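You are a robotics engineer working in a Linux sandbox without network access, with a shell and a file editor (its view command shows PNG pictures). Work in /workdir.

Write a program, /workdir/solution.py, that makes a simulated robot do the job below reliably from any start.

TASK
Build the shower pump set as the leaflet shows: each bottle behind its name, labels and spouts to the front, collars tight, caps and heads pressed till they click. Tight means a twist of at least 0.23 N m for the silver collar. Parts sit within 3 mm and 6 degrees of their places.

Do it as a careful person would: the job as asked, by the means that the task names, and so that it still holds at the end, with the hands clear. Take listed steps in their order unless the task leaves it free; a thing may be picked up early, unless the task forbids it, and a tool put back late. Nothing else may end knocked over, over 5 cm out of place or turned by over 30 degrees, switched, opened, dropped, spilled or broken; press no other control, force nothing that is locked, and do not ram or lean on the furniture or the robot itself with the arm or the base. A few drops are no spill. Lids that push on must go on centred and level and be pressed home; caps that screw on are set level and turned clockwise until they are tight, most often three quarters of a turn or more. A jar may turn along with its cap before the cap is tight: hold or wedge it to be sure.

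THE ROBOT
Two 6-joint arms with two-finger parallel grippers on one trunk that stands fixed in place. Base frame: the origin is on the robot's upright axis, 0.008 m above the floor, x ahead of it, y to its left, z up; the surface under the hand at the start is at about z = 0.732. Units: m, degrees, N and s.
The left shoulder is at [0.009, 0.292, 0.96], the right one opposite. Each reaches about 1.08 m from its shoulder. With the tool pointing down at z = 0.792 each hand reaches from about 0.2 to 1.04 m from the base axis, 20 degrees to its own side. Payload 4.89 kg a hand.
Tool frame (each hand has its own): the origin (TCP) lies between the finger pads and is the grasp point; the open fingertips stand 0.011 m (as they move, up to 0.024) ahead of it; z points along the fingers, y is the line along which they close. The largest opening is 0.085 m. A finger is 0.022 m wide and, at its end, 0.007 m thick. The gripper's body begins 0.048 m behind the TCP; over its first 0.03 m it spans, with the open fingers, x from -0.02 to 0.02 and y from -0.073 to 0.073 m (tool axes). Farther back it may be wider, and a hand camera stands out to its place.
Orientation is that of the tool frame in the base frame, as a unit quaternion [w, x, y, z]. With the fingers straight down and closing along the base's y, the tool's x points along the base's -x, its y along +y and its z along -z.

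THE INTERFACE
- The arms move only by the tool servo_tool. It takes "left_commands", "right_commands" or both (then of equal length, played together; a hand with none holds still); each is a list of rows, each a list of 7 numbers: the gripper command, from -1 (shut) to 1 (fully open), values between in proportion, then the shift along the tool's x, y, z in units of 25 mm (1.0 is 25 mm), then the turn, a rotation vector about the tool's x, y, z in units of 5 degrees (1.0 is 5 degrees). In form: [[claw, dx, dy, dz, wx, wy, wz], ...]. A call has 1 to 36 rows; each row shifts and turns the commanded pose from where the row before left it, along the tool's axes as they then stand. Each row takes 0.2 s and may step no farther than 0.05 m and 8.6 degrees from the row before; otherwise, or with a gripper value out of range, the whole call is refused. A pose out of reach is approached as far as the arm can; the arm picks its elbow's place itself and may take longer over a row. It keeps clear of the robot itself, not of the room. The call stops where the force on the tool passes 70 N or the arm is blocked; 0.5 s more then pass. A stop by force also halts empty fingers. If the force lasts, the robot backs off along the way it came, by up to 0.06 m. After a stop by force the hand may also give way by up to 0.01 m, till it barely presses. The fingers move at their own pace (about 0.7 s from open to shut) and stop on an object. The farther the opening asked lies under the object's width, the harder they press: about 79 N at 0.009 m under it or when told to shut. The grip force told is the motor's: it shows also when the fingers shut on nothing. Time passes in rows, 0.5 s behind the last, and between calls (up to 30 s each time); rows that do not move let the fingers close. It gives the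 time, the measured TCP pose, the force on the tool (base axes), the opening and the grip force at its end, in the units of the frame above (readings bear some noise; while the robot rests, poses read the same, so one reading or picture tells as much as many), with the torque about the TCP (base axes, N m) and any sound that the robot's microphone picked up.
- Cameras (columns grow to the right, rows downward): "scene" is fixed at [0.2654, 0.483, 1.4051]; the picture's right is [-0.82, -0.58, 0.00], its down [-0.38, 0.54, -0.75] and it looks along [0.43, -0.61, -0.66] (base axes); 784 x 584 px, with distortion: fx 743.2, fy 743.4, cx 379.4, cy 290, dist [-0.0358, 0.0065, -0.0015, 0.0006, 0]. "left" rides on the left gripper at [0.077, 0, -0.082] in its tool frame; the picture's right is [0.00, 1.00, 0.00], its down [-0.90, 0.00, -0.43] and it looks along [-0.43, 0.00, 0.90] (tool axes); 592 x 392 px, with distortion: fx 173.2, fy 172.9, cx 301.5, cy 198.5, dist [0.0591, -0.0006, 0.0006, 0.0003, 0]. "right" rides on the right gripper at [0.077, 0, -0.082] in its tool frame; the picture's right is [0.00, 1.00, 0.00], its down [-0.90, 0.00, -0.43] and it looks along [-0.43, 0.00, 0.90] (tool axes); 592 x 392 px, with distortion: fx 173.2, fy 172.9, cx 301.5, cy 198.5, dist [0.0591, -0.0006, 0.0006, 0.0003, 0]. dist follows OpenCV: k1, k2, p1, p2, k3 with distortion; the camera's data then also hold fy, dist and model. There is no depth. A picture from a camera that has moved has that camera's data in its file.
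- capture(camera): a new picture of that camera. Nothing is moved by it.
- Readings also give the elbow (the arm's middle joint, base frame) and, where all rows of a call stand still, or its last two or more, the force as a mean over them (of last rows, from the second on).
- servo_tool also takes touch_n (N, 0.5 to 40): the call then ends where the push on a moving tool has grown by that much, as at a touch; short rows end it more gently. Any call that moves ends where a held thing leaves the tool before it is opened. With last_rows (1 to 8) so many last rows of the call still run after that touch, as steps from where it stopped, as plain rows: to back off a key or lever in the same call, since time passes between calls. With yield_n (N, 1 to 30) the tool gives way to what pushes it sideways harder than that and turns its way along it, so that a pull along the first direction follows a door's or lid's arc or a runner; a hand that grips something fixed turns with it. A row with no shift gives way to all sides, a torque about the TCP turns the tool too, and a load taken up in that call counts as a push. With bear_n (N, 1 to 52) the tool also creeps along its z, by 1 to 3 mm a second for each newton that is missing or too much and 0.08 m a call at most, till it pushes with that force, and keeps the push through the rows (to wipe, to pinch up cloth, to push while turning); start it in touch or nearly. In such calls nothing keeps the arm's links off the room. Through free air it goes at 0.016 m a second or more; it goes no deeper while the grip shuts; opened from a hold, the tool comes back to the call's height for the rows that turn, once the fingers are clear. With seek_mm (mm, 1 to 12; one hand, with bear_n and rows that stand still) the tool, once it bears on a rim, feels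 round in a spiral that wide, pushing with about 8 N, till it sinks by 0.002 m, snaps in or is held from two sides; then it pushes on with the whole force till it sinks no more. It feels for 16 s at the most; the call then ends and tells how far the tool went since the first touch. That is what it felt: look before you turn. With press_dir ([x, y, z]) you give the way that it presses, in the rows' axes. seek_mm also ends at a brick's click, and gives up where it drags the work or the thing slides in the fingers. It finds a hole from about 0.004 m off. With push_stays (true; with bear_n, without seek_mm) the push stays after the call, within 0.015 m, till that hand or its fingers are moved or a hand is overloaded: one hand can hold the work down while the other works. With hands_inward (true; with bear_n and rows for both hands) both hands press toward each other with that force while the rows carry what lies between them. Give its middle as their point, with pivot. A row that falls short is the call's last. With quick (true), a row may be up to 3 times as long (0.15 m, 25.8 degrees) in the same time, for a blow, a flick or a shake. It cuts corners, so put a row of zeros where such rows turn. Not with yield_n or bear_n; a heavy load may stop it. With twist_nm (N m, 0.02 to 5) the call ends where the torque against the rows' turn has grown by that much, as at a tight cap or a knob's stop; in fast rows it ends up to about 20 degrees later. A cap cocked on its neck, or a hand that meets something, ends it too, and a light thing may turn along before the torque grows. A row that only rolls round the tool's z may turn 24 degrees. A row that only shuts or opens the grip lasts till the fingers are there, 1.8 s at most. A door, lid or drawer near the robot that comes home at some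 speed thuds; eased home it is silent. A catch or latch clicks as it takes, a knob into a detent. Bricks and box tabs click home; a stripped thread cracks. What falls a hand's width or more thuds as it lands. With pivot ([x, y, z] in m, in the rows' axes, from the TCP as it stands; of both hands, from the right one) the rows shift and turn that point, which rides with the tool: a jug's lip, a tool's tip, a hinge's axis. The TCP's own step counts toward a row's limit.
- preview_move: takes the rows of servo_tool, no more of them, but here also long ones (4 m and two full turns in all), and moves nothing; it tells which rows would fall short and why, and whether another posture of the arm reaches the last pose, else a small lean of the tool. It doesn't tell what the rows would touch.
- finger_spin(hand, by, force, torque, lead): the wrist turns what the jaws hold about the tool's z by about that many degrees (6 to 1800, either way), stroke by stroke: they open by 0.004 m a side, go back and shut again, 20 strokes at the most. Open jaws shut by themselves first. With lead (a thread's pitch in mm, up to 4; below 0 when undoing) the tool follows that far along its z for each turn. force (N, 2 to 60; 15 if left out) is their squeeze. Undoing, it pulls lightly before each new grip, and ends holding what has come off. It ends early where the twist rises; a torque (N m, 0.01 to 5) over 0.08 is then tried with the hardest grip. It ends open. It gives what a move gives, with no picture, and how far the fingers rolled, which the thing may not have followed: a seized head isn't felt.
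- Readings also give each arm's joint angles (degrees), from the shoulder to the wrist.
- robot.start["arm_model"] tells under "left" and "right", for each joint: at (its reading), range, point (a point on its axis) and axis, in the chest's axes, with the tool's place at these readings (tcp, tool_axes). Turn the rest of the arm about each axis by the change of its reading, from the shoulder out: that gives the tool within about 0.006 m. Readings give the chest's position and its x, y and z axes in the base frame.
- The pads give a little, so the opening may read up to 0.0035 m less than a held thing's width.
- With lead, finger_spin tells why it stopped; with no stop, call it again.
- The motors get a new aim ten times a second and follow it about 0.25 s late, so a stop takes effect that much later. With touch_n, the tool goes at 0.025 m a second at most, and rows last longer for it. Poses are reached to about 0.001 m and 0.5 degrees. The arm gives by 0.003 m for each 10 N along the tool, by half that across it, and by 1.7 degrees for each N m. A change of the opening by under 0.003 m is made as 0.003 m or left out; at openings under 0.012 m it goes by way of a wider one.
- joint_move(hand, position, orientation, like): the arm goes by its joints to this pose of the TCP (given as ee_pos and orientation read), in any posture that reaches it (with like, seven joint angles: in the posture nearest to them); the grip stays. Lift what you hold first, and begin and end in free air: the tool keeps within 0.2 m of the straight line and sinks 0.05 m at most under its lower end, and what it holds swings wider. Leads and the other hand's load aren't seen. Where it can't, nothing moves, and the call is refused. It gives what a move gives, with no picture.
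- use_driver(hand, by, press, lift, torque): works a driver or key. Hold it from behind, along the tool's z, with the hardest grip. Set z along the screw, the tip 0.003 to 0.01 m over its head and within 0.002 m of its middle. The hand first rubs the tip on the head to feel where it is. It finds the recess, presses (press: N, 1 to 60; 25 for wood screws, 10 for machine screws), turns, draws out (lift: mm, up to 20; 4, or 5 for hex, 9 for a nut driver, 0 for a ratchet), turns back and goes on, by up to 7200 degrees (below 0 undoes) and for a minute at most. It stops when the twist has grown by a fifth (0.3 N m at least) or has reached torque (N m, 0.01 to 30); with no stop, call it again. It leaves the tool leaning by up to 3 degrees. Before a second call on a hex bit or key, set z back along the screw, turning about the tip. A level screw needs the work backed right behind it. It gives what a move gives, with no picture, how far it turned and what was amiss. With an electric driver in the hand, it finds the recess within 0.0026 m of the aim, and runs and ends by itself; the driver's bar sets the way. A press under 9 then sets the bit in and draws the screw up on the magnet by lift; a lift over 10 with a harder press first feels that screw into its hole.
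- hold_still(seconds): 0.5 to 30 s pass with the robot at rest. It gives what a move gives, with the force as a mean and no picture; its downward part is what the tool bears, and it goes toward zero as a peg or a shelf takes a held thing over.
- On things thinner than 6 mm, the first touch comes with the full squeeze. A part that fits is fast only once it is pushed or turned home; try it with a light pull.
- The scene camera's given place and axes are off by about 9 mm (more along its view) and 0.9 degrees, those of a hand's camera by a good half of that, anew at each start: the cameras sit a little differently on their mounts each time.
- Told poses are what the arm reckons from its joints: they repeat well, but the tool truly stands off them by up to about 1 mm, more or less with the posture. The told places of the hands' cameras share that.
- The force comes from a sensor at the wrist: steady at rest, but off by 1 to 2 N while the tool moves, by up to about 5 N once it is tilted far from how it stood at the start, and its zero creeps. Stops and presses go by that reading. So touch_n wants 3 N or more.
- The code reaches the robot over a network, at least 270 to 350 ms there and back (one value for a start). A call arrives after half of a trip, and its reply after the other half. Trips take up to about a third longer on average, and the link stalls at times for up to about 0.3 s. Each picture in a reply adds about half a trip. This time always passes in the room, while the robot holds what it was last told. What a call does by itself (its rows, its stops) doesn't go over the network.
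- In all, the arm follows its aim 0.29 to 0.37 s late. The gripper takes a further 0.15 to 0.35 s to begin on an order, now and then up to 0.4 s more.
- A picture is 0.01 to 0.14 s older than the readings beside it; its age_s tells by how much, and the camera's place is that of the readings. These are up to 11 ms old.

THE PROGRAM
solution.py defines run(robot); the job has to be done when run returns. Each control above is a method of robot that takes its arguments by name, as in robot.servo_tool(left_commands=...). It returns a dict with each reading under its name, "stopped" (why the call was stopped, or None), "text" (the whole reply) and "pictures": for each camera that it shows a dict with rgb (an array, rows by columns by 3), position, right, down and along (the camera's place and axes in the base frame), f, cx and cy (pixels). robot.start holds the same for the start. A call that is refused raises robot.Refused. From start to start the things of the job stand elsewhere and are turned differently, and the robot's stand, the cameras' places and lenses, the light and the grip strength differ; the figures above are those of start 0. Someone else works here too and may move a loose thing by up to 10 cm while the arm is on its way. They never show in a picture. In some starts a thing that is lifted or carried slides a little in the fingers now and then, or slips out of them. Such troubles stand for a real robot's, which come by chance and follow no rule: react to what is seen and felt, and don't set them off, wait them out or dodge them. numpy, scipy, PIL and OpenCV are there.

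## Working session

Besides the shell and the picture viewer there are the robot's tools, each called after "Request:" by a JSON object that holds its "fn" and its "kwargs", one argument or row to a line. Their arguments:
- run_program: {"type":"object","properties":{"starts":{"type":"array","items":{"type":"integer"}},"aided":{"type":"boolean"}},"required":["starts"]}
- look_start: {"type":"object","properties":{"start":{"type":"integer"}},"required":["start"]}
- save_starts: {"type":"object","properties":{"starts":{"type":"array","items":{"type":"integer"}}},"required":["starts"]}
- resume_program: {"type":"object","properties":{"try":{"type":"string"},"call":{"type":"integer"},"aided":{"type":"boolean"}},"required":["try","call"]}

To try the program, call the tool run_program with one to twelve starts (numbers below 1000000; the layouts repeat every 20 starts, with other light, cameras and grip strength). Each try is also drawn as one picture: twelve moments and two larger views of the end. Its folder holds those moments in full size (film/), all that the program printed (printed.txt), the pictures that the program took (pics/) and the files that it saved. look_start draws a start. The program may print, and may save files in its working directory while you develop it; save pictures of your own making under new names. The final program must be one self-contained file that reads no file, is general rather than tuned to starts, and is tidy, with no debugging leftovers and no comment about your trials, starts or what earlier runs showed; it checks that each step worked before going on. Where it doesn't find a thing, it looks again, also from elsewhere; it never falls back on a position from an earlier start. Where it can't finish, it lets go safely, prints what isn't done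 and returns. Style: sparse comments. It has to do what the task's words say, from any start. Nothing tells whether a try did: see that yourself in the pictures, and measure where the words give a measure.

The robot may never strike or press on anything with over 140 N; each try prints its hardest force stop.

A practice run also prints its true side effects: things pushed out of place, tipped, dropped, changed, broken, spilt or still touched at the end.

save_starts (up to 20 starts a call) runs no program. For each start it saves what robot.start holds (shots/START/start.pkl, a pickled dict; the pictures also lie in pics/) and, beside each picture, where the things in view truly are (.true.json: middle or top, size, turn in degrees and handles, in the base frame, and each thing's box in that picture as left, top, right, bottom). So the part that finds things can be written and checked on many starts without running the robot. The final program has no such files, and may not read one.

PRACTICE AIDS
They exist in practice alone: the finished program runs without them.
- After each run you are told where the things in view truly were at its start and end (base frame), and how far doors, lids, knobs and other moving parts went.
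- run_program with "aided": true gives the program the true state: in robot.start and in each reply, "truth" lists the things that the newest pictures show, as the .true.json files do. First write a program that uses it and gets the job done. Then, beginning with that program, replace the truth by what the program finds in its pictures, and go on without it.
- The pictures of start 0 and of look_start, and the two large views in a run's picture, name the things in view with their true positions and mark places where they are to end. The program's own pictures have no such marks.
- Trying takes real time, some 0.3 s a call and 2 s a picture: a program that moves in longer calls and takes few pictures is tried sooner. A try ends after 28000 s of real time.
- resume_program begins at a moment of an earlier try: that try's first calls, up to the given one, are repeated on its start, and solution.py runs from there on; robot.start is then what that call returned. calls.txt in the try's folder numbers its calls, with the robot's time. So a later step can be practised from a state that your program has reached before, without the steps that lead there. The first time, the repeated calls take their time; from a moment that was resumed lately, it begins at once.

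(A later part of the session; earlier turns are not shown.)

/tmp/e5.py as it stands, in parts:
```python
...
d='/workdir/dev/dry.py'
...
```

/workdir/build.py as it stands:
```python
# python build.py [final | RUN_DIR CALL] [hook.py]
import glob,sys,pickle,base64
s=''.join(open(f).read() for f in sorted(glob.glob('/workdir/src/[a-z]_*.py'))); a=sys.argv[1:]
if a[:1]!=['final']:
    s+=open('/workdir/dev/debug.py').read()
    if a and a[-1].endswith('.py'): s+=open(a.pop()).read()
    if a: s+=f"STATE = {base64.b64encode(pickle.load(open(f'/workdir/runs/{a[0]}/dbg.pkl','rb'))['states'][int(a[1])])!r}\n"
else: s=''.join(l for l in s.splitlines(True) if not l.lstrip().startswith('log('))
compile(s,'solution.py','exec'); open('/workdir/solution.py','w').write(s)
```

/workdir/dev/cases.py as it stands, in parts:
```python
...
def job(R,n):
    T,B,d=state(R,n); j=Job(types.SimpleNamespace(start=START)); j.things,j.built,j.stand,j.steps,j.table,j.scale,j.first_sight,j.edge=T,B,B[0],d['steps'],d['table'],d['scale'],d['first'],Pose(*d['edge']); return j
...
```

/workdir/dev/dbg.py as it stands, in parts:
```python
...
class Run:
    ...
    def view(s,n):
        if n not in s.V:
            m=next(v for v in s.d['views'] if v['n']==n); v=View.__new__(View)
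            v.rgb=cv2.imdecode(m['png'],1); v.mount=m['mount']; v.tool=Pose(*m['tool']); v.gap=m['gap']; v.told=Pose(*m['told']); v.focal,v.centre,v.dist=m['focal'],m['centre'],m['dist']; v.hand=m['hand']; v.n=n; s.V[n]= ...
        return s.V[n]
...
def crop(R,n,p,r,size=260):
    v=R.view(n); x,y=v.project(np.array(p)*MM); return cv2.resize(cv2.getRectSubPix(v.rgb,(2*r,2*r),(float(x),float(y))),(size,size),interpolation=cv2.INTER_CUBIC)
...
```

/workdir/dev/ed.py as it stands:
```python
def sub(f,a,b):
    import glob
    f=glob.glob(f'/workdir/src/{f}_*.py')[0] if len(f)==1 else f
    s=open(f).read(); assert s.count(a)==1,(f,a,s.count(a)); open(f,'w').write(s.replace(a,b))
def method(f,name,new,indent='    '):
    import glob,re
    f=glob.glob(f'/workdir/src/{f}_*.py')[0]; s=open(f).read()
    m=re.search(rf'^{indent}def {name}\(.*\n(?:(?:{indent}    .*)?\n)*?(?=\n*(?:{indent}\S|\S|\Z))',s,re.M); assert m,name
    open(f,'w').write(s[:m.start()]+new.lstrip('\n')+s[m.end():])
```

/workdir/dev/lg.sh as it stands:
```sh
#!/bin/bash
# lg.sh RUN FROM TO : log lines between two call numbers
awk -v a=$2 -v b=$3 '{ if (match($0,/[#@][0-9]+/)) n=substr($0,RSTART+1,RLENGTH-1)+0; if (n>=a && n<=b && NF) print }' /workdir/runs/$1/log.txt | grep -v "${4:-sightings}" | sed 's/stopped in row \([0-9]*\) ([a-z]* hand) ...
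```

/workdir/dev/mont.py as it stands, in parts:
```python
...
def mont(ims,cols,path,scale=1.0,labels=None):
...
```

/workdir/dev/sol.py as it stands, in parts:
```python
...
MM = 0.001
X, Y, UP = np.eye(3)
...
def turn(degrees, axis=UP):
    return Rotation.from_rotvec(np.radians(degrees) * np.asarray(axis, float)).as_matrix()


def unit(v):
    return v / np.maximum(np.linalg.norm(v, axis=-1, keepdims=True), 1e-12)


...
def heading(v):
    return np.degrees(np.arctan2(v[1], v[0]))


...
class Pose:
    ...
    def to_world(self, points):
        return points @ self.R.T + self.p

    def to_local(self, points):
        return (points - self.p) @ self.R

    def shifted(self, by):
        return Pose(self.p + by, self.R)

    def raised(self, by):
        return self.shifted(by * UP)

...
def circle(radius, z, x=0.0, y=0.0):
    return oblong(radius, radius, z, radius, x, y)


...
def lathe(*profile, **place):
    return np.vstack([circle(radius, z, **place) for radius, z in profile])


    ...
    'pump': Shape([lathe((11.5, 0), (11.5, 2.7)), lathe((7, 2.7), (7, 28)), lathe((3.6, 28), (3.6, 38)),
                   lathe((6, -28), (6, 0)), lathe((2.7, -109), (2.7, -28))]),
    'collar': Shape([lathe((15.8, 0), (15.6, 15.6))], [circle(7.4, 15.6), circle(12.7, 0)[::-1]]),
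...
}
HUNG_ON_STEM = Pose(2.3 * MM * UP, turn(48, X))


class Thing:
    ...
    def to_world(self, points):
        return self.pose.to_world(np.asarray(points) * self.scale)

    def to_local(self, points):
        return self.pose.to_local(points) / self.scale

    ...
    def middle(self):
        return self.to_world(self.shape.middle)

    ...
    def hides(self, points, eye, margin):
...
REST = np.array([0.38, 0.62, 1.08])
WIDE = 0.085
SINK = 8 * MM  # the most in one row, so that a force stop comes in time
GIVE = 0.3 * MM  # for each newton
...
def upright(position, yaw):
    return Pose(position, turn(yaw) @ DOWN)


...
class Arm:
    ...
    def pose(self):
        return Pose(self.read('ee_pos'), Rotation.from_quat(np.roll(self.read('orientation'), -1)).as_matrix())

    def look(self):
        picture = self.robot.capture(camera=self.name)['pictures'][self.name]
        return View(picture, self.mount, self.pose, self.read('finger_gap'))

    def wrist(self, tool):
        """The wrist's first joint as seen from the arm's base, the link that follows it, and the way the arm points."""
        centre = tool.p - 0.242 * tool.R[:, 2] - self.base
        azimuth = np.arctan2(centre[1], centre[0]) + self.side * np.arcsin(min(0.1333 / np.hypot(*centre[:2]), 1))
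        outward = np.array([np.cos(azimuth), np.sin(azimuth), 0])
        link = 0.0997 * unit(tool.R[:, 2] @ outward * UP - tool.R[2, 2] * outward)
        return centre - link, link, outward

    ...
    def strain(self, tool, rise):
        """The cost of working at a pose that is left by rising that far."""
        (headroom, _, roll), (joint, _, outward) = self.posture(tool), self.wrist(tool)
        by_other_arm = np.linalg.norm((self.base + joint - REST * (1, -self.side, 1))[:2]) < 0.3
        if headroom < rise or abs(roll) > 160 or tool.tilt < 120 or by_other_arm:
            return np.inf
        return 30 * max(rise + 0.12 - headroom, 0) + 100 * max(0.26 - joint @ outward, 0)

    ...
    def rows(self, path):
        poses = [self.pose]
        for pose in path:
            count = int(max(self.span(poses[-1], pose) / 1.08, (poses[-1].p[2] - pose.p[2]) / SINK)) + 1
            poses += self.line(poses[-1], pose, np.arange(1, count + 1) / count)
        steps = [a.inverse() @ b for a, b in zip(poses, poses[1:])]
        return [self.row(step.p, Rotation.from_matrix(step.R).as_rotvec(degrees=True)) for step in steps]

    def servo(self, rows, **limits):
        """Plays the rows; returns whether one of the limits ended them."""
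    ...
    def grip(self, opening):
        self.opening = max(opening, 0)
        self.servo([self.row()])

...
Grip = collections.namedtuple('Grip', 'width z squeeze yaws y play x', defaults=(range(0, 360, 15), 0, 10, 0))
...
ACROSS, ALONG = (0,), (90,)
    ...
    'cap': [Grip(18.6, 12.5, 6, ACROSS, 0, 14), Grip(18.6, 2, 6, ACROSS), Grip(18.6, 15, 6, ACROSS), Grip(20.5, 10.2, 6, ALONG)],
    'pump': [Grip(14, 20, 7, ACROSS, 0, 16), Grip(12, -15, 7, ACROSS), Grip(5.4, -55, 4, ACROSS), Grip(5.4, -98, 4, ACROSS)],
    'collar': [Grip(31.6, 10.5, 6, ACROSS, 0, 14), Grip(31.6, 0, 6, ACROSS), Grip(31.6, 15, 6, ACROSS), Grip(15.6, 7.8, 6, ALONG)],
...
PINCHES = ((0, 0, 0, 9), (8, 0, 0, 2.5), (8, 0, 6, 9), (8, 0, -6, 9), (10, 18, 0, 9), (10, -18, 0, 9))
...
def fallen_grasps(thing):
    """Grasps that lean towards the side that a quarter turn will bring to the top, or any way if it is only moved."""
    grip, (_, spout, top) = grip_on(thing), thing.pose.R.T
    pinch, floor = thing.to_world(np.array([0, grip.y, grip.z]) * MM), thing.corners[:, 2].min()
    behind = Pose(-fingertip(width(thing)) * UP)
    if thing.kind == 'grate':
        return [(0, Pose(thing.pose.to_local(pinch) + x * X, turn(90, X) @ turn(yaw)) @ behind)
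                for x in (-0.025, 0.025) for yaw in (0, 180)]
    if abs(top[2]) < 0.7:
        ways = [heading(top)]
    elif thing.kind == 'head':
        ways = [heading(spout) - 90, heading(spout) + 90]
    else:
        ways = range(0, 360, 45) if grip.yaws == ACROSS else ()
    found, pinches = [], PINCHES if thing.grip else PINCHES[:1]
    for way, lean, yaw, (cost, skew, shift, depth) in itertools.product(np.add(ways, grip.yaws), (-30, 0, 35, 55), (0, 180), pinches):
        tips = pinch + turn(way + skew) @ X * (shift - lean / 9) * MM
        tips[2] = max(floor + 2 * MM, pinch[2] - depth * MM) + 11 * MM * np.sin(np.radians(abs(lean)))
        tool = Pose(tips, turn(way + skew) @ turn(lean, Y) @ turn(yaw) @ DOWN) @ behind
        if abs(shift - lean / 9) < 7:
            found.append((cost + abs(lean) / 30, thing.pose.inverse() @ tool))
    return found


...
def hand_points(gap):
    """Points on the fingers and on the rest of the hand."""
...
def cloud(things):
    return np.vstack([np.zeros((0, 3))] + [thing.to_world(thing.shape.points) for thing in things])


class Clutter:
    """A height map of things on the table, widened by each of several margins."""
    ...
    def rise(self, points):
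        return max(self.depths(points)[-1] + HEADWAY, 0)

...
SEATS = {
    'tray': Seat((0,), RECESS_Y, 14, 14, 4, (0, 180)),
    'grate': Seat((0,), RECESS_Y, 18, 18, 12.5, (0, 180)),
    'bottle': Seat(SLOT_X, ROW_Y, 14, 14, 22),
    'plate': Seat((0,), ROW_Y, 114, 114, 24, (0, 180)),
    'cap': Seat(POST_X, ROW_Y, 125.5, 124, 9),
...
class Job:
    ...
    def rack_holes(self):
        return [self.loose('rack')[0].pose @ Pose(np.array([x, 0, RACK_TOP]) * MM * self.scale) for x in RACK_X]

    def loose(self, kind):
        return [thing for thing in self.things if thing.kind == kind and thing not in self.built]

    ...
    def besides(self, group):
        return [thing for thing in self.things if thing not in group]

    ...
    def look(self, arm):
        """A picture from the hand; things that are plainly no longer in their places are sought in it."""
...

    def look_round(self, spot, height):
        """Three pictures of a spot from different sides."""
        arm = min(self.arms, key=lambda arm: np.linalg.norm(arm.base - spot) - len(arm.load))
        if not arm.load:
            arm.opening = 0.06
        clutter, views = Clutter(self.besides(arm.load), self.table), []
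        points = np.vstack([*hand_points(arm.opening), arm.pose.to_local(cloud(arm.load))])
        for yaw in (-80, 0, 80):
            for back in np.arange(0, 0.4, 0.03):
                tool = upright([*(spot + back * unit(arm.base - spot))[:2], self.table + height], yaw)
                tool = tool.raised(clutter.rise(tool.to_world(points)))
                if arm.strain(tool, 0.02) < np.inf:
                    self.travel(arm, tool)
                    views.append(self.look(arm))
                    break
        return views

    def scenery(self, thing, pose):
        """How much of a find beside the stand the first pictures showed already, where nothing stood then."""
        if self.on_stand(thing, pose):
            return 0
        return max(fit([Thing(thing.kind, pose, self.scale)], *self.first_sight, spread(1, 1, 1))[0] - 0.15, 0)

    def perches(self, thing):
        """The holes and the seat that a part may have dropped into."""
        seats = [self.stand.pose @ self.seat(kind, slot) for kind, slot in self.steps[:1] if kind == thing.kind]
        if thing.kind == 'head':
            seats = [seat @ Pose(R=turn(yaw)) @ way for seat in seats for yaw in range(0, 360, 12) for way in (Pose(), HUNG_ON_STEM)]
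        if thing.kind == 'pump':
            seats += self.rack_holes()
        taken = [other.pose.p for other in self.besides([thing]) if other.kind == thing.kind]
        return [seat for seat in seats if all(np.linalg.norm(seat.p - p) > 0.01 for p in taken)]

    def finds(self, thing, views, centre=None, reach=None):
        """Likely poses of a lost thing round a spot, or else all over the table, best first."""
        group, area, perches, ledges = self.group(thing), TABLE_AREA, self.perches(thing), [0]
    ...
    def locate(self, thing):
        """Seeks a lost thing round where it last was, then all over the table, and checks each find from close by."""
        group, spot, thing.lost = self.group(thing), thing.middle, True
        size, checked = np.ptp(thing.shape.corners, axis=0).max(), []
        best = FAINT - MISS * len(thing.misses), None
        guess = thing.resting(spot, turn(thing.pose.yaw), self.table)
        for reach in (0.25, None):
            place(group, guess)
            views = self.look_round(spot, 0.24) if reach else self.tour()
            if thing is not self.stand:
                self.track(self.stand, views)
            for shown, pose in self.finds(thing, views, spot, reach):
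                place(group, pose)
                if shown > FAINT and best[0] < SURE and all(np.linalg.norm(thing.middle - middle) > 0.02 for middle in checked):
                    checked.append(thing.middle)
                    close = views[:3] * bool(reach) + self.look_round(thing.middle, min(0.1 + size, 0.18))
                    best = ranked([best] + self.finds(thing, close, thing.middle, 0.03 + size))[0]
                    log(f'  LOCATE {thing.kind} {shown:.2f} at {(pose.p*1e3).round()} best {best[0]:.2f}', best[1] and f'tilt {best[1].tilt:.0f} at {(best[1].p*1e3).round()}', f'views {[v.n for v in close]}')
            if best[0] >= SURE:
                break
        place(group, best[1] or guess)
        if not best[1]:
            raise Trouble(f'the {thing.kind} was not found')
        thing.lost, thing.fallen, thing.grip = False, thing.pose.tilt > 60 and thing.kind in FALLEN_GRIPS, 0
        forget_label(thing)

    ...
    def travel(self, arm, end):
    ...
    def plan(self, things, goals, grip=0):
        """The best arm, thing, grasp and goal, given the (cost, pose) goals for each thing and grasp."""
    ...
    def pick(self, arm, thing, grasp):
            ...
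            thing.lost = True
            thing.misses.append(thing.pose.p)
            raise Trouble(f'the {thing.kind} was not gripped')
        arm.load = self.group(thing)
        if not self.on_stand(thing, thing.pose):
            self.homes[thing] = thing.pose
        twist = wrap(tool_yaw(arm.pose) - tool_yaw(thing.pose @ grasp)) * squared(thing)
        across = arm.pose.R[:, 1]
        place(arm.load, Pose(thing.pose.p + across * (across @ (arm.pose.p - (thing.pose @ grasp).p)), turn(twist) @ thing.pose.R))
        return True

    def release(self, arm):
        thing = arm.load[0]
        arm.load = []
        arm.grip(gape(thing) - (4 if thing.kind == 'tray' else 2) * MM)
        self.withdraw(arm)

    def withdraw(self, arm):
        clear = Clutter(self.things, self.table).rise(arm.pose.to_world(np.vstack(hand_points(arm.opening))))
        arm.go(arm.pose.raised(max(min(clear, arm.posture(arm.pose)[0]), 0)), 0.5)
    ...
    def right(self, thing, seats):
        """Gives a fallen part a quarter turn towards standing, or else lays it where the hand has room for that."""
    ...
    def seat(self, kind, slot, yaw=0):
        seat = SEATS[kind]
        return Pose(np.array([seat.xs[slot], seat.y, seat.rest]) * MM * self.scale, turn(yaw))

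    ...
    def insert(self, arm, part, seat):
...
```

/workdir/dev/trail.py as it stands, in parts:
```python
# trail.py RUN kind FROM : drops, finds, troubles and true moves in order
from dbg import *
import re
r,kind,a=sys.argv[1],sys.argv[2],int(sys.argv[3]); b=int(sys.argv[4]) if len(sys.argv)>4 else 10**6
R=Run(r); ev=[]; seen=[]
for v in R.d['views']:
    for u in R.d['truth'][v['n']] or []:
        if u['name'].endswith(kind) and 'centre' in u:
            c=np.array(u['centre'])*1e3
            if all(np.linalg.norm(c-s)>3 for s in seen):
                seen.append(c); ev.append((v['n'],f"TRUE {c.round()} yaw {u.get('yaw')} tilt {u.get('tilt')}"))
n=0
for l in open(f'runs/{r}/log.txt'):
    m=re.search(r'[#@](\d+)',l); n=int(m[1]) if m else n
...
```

View /workdir/pics/m.png

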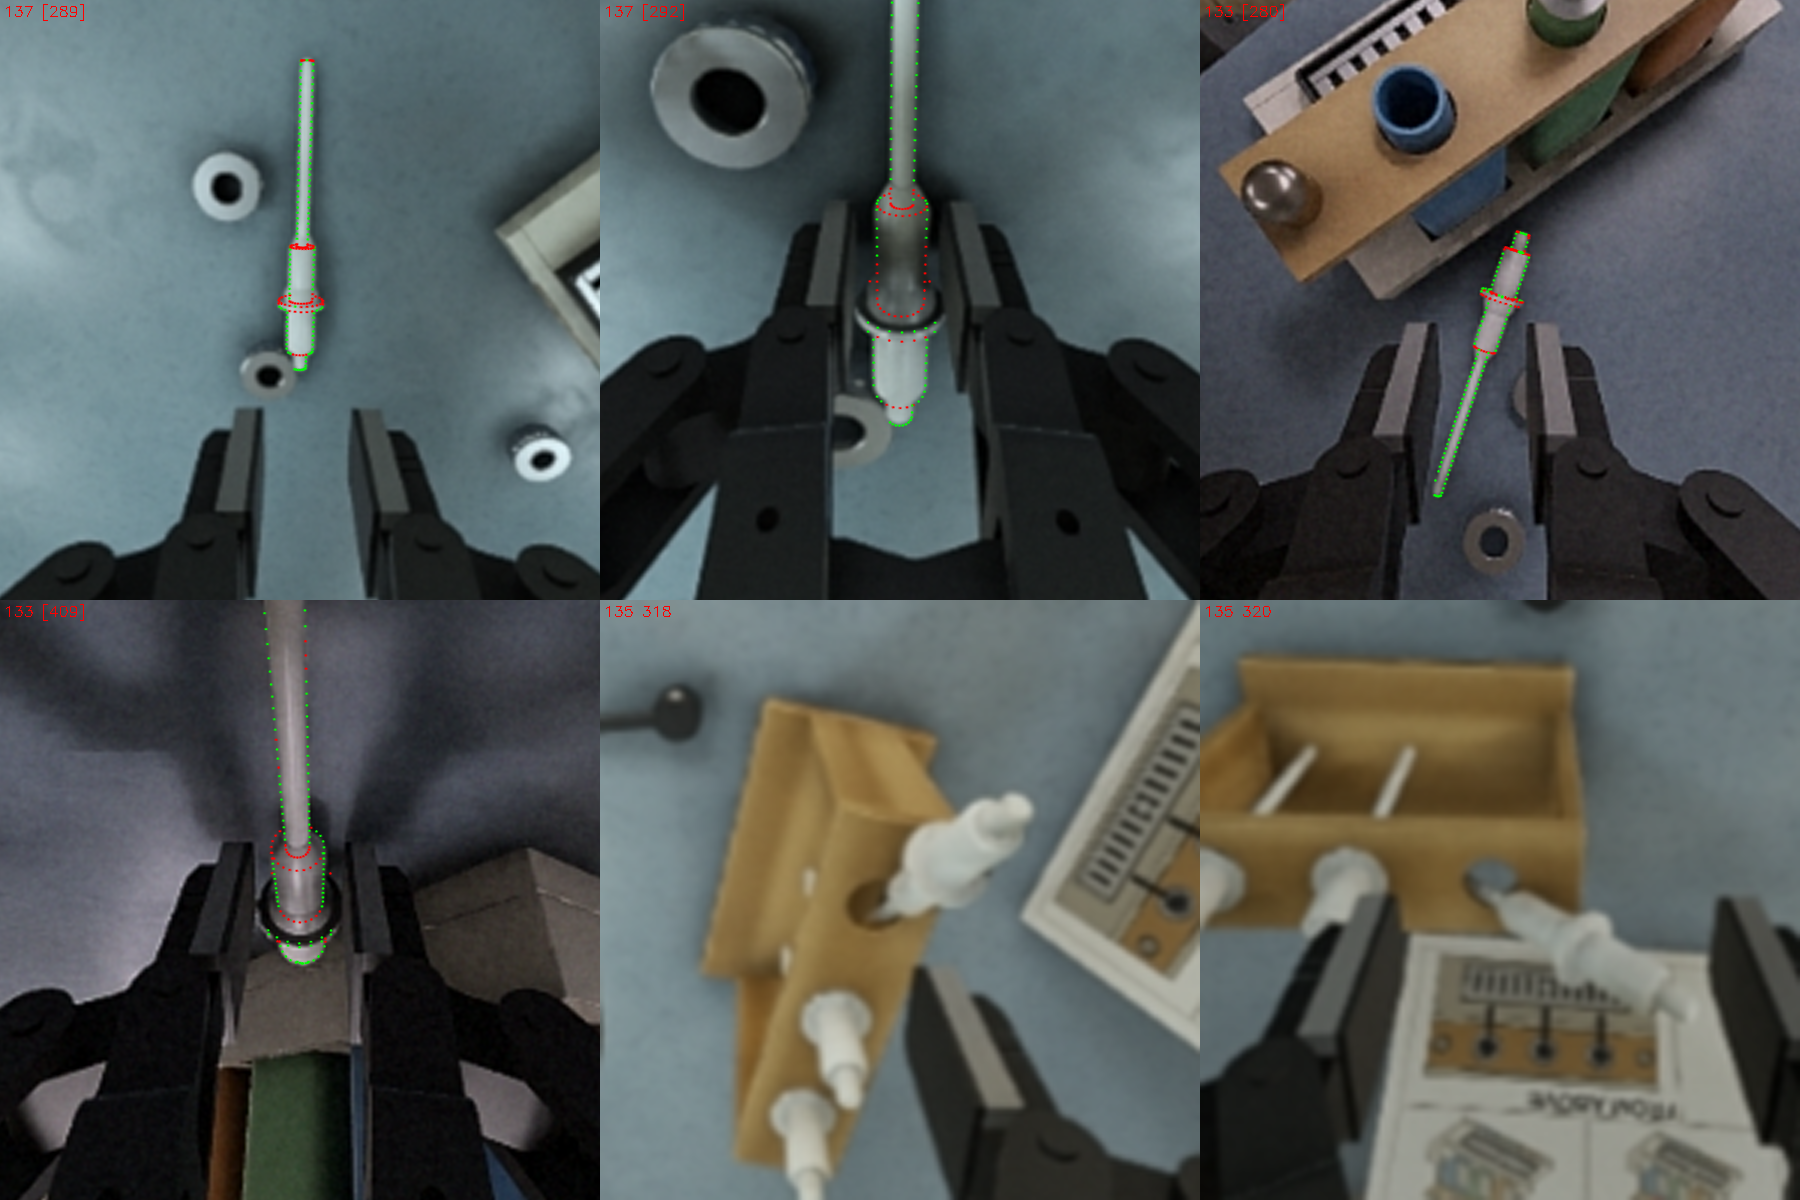

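```bash
cd /workdir && export OMP_NUM_THREADS=1; grep -B7 -A2 "passed its\|force on the tool p" runs/034_start126/log.txt | cut -c1-170 | head -14; grep -n "70 N" runs/034_start126/log.txt | head -3 | cut -c1-200; for x in "126 head 487 600" "134 head 678 860" "128 head 698 745"; do echo "-- $x"; python dev/trail.py 034_start$x | grep -v "TRUE.*tilt [0-9]$" | head -14; done
```

```text
   #577 t1567 r align n1 g0 -> 620.3 -89.1 991.8 y-90.8 F 0.3 0.0 0.0 T 0.0 gap 0.0/30  
   #578 t1570 r feel n11 g0 touch_n=5 -> 620.1 -89.1 972.2 y-90.8 F -0.1 -0.2 1.1 T -0.03 gap 0.0/28 stopped in row 11 (right hand): the force on the tool changed by as m
   #579 t1571 r push n3 g0 -> 620.3 -89.2 972.0 y-90.8 F -0.6 -0.7 8.1 T -0.02 gap 0.0/28  
   #580 t1573 r push n3 g0 -> 621.0 -90.2 971.4 y-90.8 F -1.2 -3.0 15.5 T -0.02 gap 0.0/28  
   #581 t1575 r push n3 g0 -> 620.9 -90.2 971.1 y-90.8 F -1.4 -3.9 24.7 T -0.02 gap 0.0/28  
   #582 t1576 r push n3 g0 -> 621.1 -90.1 971.0 y-90.8 F -2.4 -4.6 32.9 T -0.02 gap 0.0/28  
   #583 t1578 r push n3 g0 -> 621.0 -90.1 970.6 y-90.8 F -2.7 -5.0 40.7 T -0.02 gap 0.0/28  
   #584 t1580 r push n3 g0 -> 621.4 -90.3 967.0 y-90.8 F -2.3 -1.8 5.1 T -0.02 gap 0.0/31 stopped in row 3 (right hand): the force on the tool passed its limit  snap
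 release @584 right
   #585 t1582 r grip n1 g30 -> 622.4 -89.9 965.8 y-90.8 F 1.0 -0.2 -0.7 T -0.01 gap 29.9/0  
-- 126 head 487 600
487 DROP head 705.2 -133.5 939.3 rel -84.3 75.9 181.3
487 TROUBLE ('head', 0) the part slipped out
489 TRUE [ 814. -246. 758.] yaw 30.0 tilt 90
499 LOCATE head 0.63 at [ 721. -345. 753.] best 0.27 None
505 LOCATE head 0.62 at [ 726. -289. 753.] best 0.27 None
511 LOCATE head 0.54 at [ 824. -229. 762.] best 0.48 tilt 90 at [ 825. -229. 762.]
512 pick @512 right head 725.6 -290.5 750.2 y-94 t0 [-0.0 -2.7 29.4 y-90 t170]
551 pick @551 right head 721.9 -346.5 750.2 y-94 t0 [-0.0 -2.7 29.4 y-90 t170]
584 #584 t1580 r push n3 g0 -> 621.4 -90.3 967.0 y-90.8 F -2.3 -1.8 5.1 T -0.02 gap 0.0/31 stopped in row 3 (right hand): the force on the 
587 TROUBLE ('head', 2) the head cannot be reached
587 TROUBLE ('head', 2) the head cannot be reached
587 TROUBLE ('head', 2) the head cannot be reached
587 TROUBLE ('head', 2) the head cannot be reached
-- 134 head 678 860
678 DROP head 478.0 -274.0 932.3 rel -60.7 31.5 197.2
678 TROUBLE ('head', 0) the part slipped out
681 TRUE [ 536. -276. 781.] yaw 4.0 tilt 90
691 LOCATE head 0.59 at [ 719. -342. 747.] best 0.61 tilt 0 at [ 720. -343. 747.]
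691 pick @691 left head 681.0 -130.4 747.1 y-128 t0 [0.0 0.0 27.6 y-90 t180]
713 pick @713 right head 719.8 -342.5 747.1 y-71 t0 [7.7 -16.3 28.8 y-180 t145]
722 set_down @722 right [724.6 -35.4 747.1 y109 t0]
743 LOCATE head 0.75 at [725. -36. 747.] best 0.77 tilt 0 at [725. -36. 747.]
744 pick @744 left head 725.0 -35.9 747.1 y108 t0 [0.0 0.0 27.6 y-80 t180]
764 pick @764 right head 619.3 -217.2 747.1 y152 t0 [-7.7 -16.3 28.8 y-0 t145]
779 LOCATE head 0.35 at [ 553. -264. 785.] best 0.35 tilt 74 at [ 519. -277. 784.]
800 pick @800 right head 518.7 -277.3 783.8 y47 t74 [14.4 -12.2 13.1 y41 t99]
809 TROUBLE ('head', 2) the head was not gripped
811 TRUE [ 533. -280. 781.] yaw 1.0 tilt 90
-- 128 head 698 745
698 DROP head 472.1 2.9 900.2 rel -0.5 33.2 177.6
698 TROUBLE ('head', 1) the part slipped out
701 TRUE [363. 36. 738.] yaw -84.0 tilt 90
710 LOCATE head 0.59 at [371. 55. 741.] best 0.61 tilt 90 at [371. 54. 741.]
711 pick @711 right head 664.4 -234.9 730.1 y-56 t0 [0.0 0.0 27.7 y-90 t180]
732 pick @732 right head 371.4 54.2 740.6 y-84 t90 [14.4 -14.5 25.5 y9 t145]
736 TEXT t: 2085.4 left_ee_pos: [0.3809, 0.6201, 1.0802] left_orientation: [-0.004, -0.003, 1.0, 0.0] left_contact_force: [-0.6, -0.9, 0.1]
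736 TROUBLE ('head', 2) a pose was out of reach
736 pick @736 left head 371.8 54.0 740.6 y-85 t90 [14.4 -14.5 25.5 y9 t145]
743 TEXT t: 2117.5 left_ee_pos: [0.348, 0.0357, 0.7712] left_orientation: [-0.02, 0.886, 0.042, 0.462] left_contact_force: [-0.7, -1.2, -1.
743 TROUBLE ('head', 2) a pose was out of reach
743 pick @743 left head 371.8 54.7 740.6 y-85 t90 [14.4 -14.5 25.5 y9 t145]
```

```bash
cd /workdir && cat > /tmp/v.py <<'E'
import sys; sys.path.insert(0,'dev')
from dbg import *
ims=[];L=[]
for r,ns,p,rad in (('126',(507,511),(814,-246,758),90),('134',(681,683,775,777,779),(536,-276,781),60)):
    R=Run('034_start'+r); have=[v['n'] for v in R.d['views']]
    for n in ns:
        n=min(have,key=lambda h:abs(h-n)); ims.append(crop(R,n,p,rad,370)); L.append(f'{r} {n}')
mont(ims,4,'/workdir/pics/m.png',labels=L)
E
OMP_NUM_THREADS=1 python /tmp/v.py 2>&1| tail -1 | cut -c1-200; grep -o "stopped.*\|row [0-9]*.\{0,200\}" runs/034_start128/printed.txt | head -2; bash dev/lg.sh 034_start128 733 736 | cut -c1-150 | grep -v TEXT; grep -n "track head" runs/034_start134/log.txt | awk '{d=sqrt($8*$8+$9*$9); if ($6<0.3||d>4) print}' | head -8 | cut -c1-100
```

```text
#733 t2079 r travel n36 g66 -> 347.5 35.2 901.1 y-174.3 F 0.6 2.0 -0.2 T -0.24 gap 66.0/0  
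fit437 @734 track head 0.75 d -0.4 0.2 0.0 r 0.0 0.0 -0.6
#735 t2084 r go n14 g66 -> 347.7 35.2 789.6 y-174.6 F 0.5 2.1 0.1 T -0.26 gap 66.0/0  
#736 t2085 r feel n8 g66 -> 347.5 35.3 781.7 y-174.6 F 0.2 1.7 0.2 T -0.2 gap 66.0/0  
TROUBLE ('head', 2) a pose was out of reach
== install @736 head 2
right @736 head 371.8 54.0 740.6 y-85 t90
pick @736 left head 371.8 54.0 740.6 y-85 t90 [14.4 -14.5 25.5 y9 t145]
137:  fit39 @88 track head 0.09 d 1.0 -4.4 0.0 r 0.0 0.0 -0.3
138:  fit40 @88 track head 0.09 d 0.8 -9.2 -0.0 r 0.0 0.0 -4.9
175:  fit56 @119 track head 0.19 d 0.7 2.8 0.0 r 0.0 0.0 3.3
176:  fit57 @119 track head 0.19 d -6.4 3.8 -0.0 r 0.0 0.0 3.2
1075:  fit409 @691 track head 0.09 d -2.2 -1.9 0.0 r 0.0 0.0 1.5
1076:  fit410 @691 track head 0.06 d -10.7 -8.0 0.0 r 0.0 0.0 -4.2
1149:  fit452 @718 track head 0.18 d 3.0 0.5 0.0 r 0.0 0.0 1.7
1150:  fit453 @718 track head 0.12 d 8.2 0.9 0.0 r 0.0 0.0 1.5
```

View /workdir/pics/m.png

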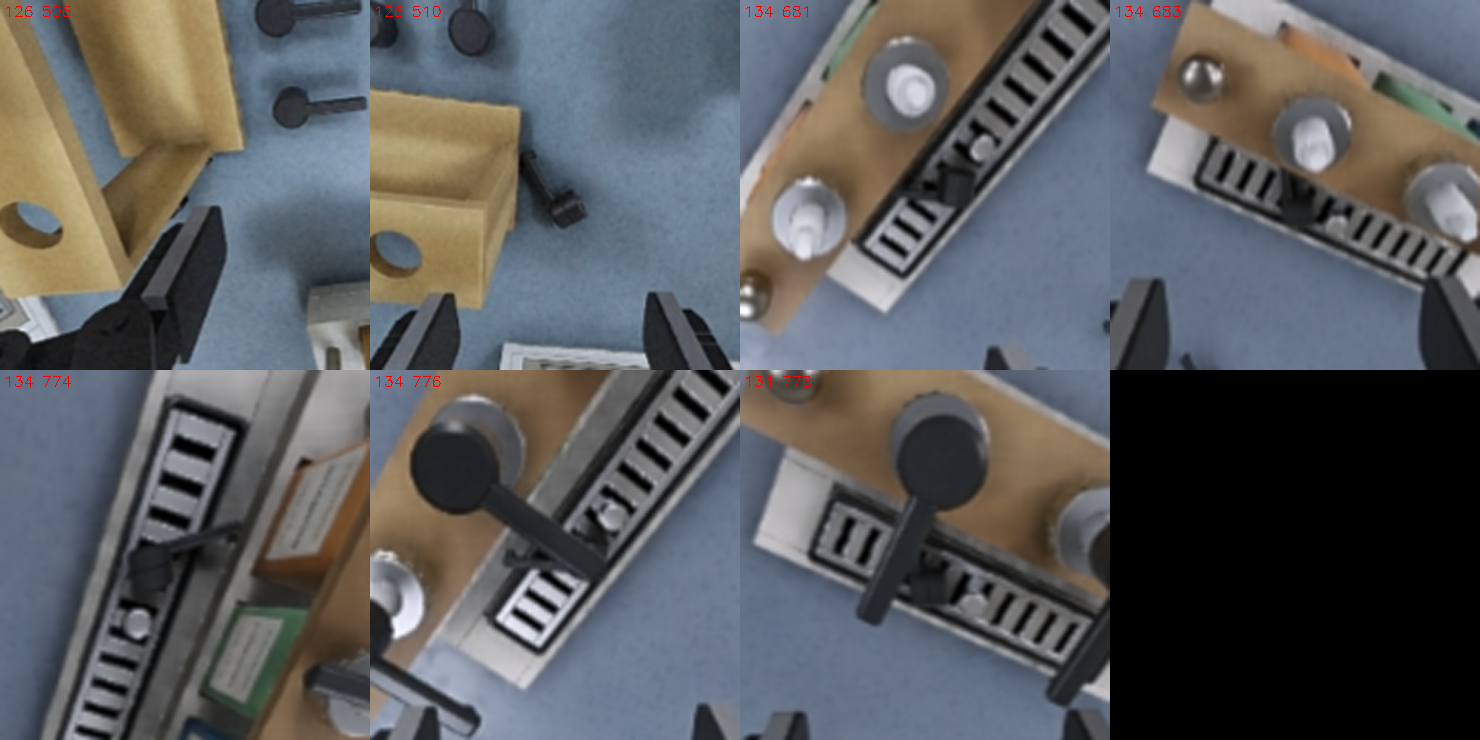

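```bash
cd /workdir && cat > /tmp/e.py <<'E'
import sys; sys.path.insert(0,'dev')
from ed import *
sub('a',"lathe((6, -28), (6, 0)), lathe((2.7, -109), (2.7, -28))]),","lathe((6, -8), (8.5, 0)), lathe((2.7, -33), (6, -27), (6, -8)), lathe((2.7, -109), (2.7, -33))]),")
sub('a',"HUNG_ON_STEM = Pose(2.3 * MM * UP, turn(48, X))\n","HUNG_ON_STEM = Pose(2.3 * MM * UP, turn(48, X))\nHUNG_IN_RACK = Pose(np.array([0, -32.7, 25.5]) * MM, turn(46, X))\n")
sub('d',"Grip(12, -15, 7, ACROSS)","Grip(12, -22, 7, ACROSS, 0, 15)")
sub('d',"""    found, pinches = [], PINCHES if thing.grip else PINCHES[:1]
    for way, lean, yaw, (cost, skew, shift, depth) in itertools.product(np.add(ways, grip.yaws), (-30, 0, 35, 55), (0, 180), pinches):
""","""    found, pinches, leans = [], PINCHES if thing.grip else PINCHES[:1], (-30, -15, 0, 15, 35, 55)
    for way, lean, yaw, (cost, skew, shift, depth) in itertools.product(np.add(ways, grip.yaws), leans, (0, 180), pinches):
""")
sub('c',"""        if headroom < rise or abs(roll) > 160 or tool.tilt < 120 or by_other_arm:
""","""        by_trunk = np.linalg.norm((self.base + joint)[:2]) < 0.22
        if headroom < rise or abs(roll) > 160 or tool.tilt < 120 or by_other_arm or by_trunk:
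""")
sub('e',"""            seats += self.rack_holes()
        taken = [other.pose.p for other in self.besides([thing]) if other.kind == thing.kind]
        return [seat for seat in seats if all(np.linalg.norm(seat.p - p) > 0.01 for p in taken)]
""","""            seats += self.rack_holes()
""")
method('e','perches','''
    def perches(self, thing):
        """The holes and the seat that a part may have dropped into, straight or askew."""
        taken = [other.pose.p for other in self.besides([thing]) if other.kind == thing.kind]
        seats = [self.stand.pose @ self.seat(kind, slot) for kind, slot in self.steps[:1] if kind == thing.kind]
        turns = [Pose(R=turn(yaw)) for yaw in range(0, 360, 12)]
        ways = turns + [spin @ HUNG_ON_STEM for spin in turns] if thing.kind == 'head' else [Pose()]
        pairs = list(itertools.product(seats, ways))
        if thing.kind == 'pump':
            pairs += itertools.product(self.rack_holes(), ways + [spin @ HUNG_IN_RACK for spin in turns])
        return [seat @ way for seat, way in pairs if all(np.linalg.norm(seat.p - p) > 0.01 for p in taken)]
''')
method('e','look_round','''
    def look_round(self, spot, height):
        """Three pictures of a spot from different sides, chosen so that little of its surroundings is hidden."""
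        arm = min(self.arms, key=lambda arm: np.linalg.norm(arm.base - spot) - len(arm.load))
        if not arm.load:
            arm.opening = 0.06
        others = [thing for thing in self.besides(arm.load) if not thing.lost]
        clutter, ring = Clutter(self.besides(arm.load), self.table), circle(height / 4, max(spot[2], self.table + 0.045), *spot[:2])
        points, lookouts = np.vstack([*hand_points(arm.opening), arm.pose.to_local(cloud(arm.load))]), []
        for yaw in range(-160, 161, 40):
            for back in np.arange(0, 0.4, 0.03):
                tool = upright([*(spot + back * unit(arm.base - spot))[:2], self.table + height], yaw)
                tool = tool.raised(clutter.rise(tool.to_world(points)))
                if arm.strain(tool, 0.02) < np.inf:
                    lookouts.append((yaw, ~np.any([thing.hides(ring, tool.to_world(EYE), 0) for thing in others], axis=0), tool))
                    break

        def merit(three):
            yaws, shown, _ = zip(*three)
            return np.sqrt(np.sum(shown, axis=0)).mean() + (np.minimum(np.diff(yaws), 80).sum() - np.abs(yaws).mean()) / 500

        views = []
        for *_, tool in max(itertools.combinations(lookouts, 3), key=merit, default=lookouts):
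            self.travel(arm, tool)
            views.append(self.look(arm))
        return views
''')
sub('c',"WIDE = 0.085\n","EYE = np.array([0.077, 0, -0.082])\nWIDE = 0.085\n")
sub('e',"views = self.look_round(spot, 0.24) if reach","views = self.look_round(thing.middle, 0.24) if reach")
sub('e',"""turn(twist) @ thing.pose.R))
        return True
""","""turn(twist) @ thing.pose.R))
        if thing.kind == 'pump' and 15 < thing.pose.tilt < 60:
            self.unhook(arm, thing)
        return True

    def unhook(self, arm, pump):
        \"\"\"Swings a pump that hangs askew in a hole upright, so that it can be drawn out.\"\"\"
        pivot, axis, tilt = pump.middle, unit(np.cross(pump.pose.R[:, 2], UP)), pump.pose.tilt
        swings = [Pose(pivot + k * (15 * UP - 7 * np.cross(axis, -UP)) * MM, turn(k * tilt, axis)) for k in np.linspace(0, 1, 16)]
        arm.servo(arm.rows([swing @ arm.pose.shifted(-pivot) for swing in swings]))
""")
E
python /tmp/e.py; python build.py; cat > /tmp/v.py <<'E'
import sys; sys.path.insert(0,'dev')
from cases import *
def spy(j):
    j.pick=lambda arm,t,g:print('  pick',arm.name,t.kind,t.grip,'tilt %.0f'%(t.pose@g).tilt,(t.pose@g).p.round(3),'joint',(arm.base+arm.wrist(t.pose@g)[0]).round(2)) or False
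for r,n in (('126',587),('128',732),('137',285),('133',276)):
    R=Run('034_start'+r); j=job(R,n); spy(j); t=next(t for t in j.things if t.fallen); t0=time.time()
    k,s=j.steps[0]; seats=[(0,j.stand.pose@j.seat(k,s,y)) for y in SEATS[k].yaws]
    try: j.right(t,seats)
    except Trouble as e: print(e)
    print(r,'%.0fs'%(time.time()-t0))
R=Run('034_start135'); j=job(R,315); t=j.loose('pump'); t=min(t,key=lambda t:abs(t.pose.p[1]+.356)); t.lost=True
V=[R.view(n) for n in (318,320,322)]
for s,p in j.finds(t,V,np.array([.736,-.336,1]),.25)[:3]: t.pose=p; print('%.2f'%s,t.middle.round(3),'tilt %.0f'%p.tilt,heading(p.R[:,2]))
t.pose=j.finds(t,V,np.array([.736,-.336,1]),.25)[0][1]; t.lost=False
ax=unit(np.cross(t.pose.R[:,2],UP)); print('lean dir',unit(t.pose.R[:2,2]).round(2),'shift',(-7*np.cross(ax,-UP)).round(1),'hole',[h.p.round(3) for h in j.rack_holes()], 'after',(turn(t.pose.tilt,ax)@t.pose.R)[:,2].round(2))
c=j.plan([t],lambda *_:[(0,j.stand.pose@j.seat('pump',0,y)) for y in range(0,360,30)]); print(c and (c[0].name,(t.pose@c[2]).tilt,c[2].tilt))
E
OMP_NUM_THREADS=1 python /tmp/v.py 2>&1| tail -22 | cut -c1-200
```

```text
  pick right head 1 tilt 165 [ 0.834 -0.237  0.778] joint [ 0.8  -0.23  1.04]
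126 2s
  pick right head 3 tilt 165 [0.348 0.035 0.754] joint [ 0.22 -0.04  0.97]
128 3s
  pick left pump 1 tilt 180 [0.644 0.195 0.772] joint [0.55 0.21 1.01]
137 1s
  pick left pump 2 tilt 150 [0.57  0.08  0.767] joint [0.55 0.01 1.02]
133 2s
0.39 [ 0.789 -0.354  0.872] tilt 46 90.04335876499853
0.38 [ 0.789 -0.354  0.872] tilt 46 89.93501840587393
0.31 [ 0.564 -0.242  0.77 ] tilt 86 -106.21546947881848
lean dir [-0.  1.] shift [ 0. -7. -0.] hole [array([ 0.78 , -0.451,  0.87 ]), array([ 0.781, -0.404,  0.87 ]), array([ 0.783, -0.357,  0.87 ])] after [ 0. -0.  1.]
('right', np.float64(133.64497166886508), np.float64(180.0))
```

```bash
cd /workdir && ls && wc -l src/*.py && ls dev runs | head -120
```

```text
build.py
dev
pics
runs
shots
solution.py
src
start0
tr.py
  240 src/a_shapes.py
  412 src/b_vision.py
  151 src/c_arm.py
  224 src/d_plan.py
  751 src/e_job.py
 1778 total
dev:
ba.py
bench.py
bshow.py
cal.pkl
cal0.pkl
cands.pkl
cases.py
dbg.py
debug.py
det.pkl
draw.py
dry.py
dry_ledge.py
dry_right.py
ed.py
edges.pkl
feat.pkl
fit0.pkl
geo0.pkl
grip0.pkl
h_big.py
h_drops.py
h_one.py
h_seek.py
h_slip.py
h_small.py
h_turn.py
head0.pkl
lg.sh
lib0.py
load.py
mk_bench.py
mont.py
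mounts.pkl
offs.py
old_sift.py
ortho.py
phys1.py
phys2.py
phys_head.py
sol.py
survey1.py
t1.py
t_cal.py
t_cal2.py
t_cands.py
t_det.py
t_dims.py
t_feat.py
t_fit.py
t_hand.py
t_hand2.py
t_held.py
t_held2.py
t_intr.py
t_locate.py
t_lost.py
t_margin.py
t_mount.py
t_survey.py
t_tray.py
touch.py
trail.py
tries.py

runs:
002_start0
003_start0
004_start0
005_start0
006_start0
007_start0
008_start0
009_start0
010_start0
011_start0
012_start0
013_start0
014_start0
015_start21
015_start22
015_start23
015_start25
015_start26
015_start27
015_start29
015_start31
015_start33
015_start34
015_start36
015_start39
016_start0
017_start20
017_start24
017_start28
017_start30
017_start32
017_start35
017_start37
017_start38
018_start20
018_start21
018_start26
018_start34
019_start41
019_start42
019_start43
019_start44
019_start45
019_start46
019_start47
019_start48
019_start49
019_start50
019_start51
019_start54
020_start60
020_start64
020_start68
```

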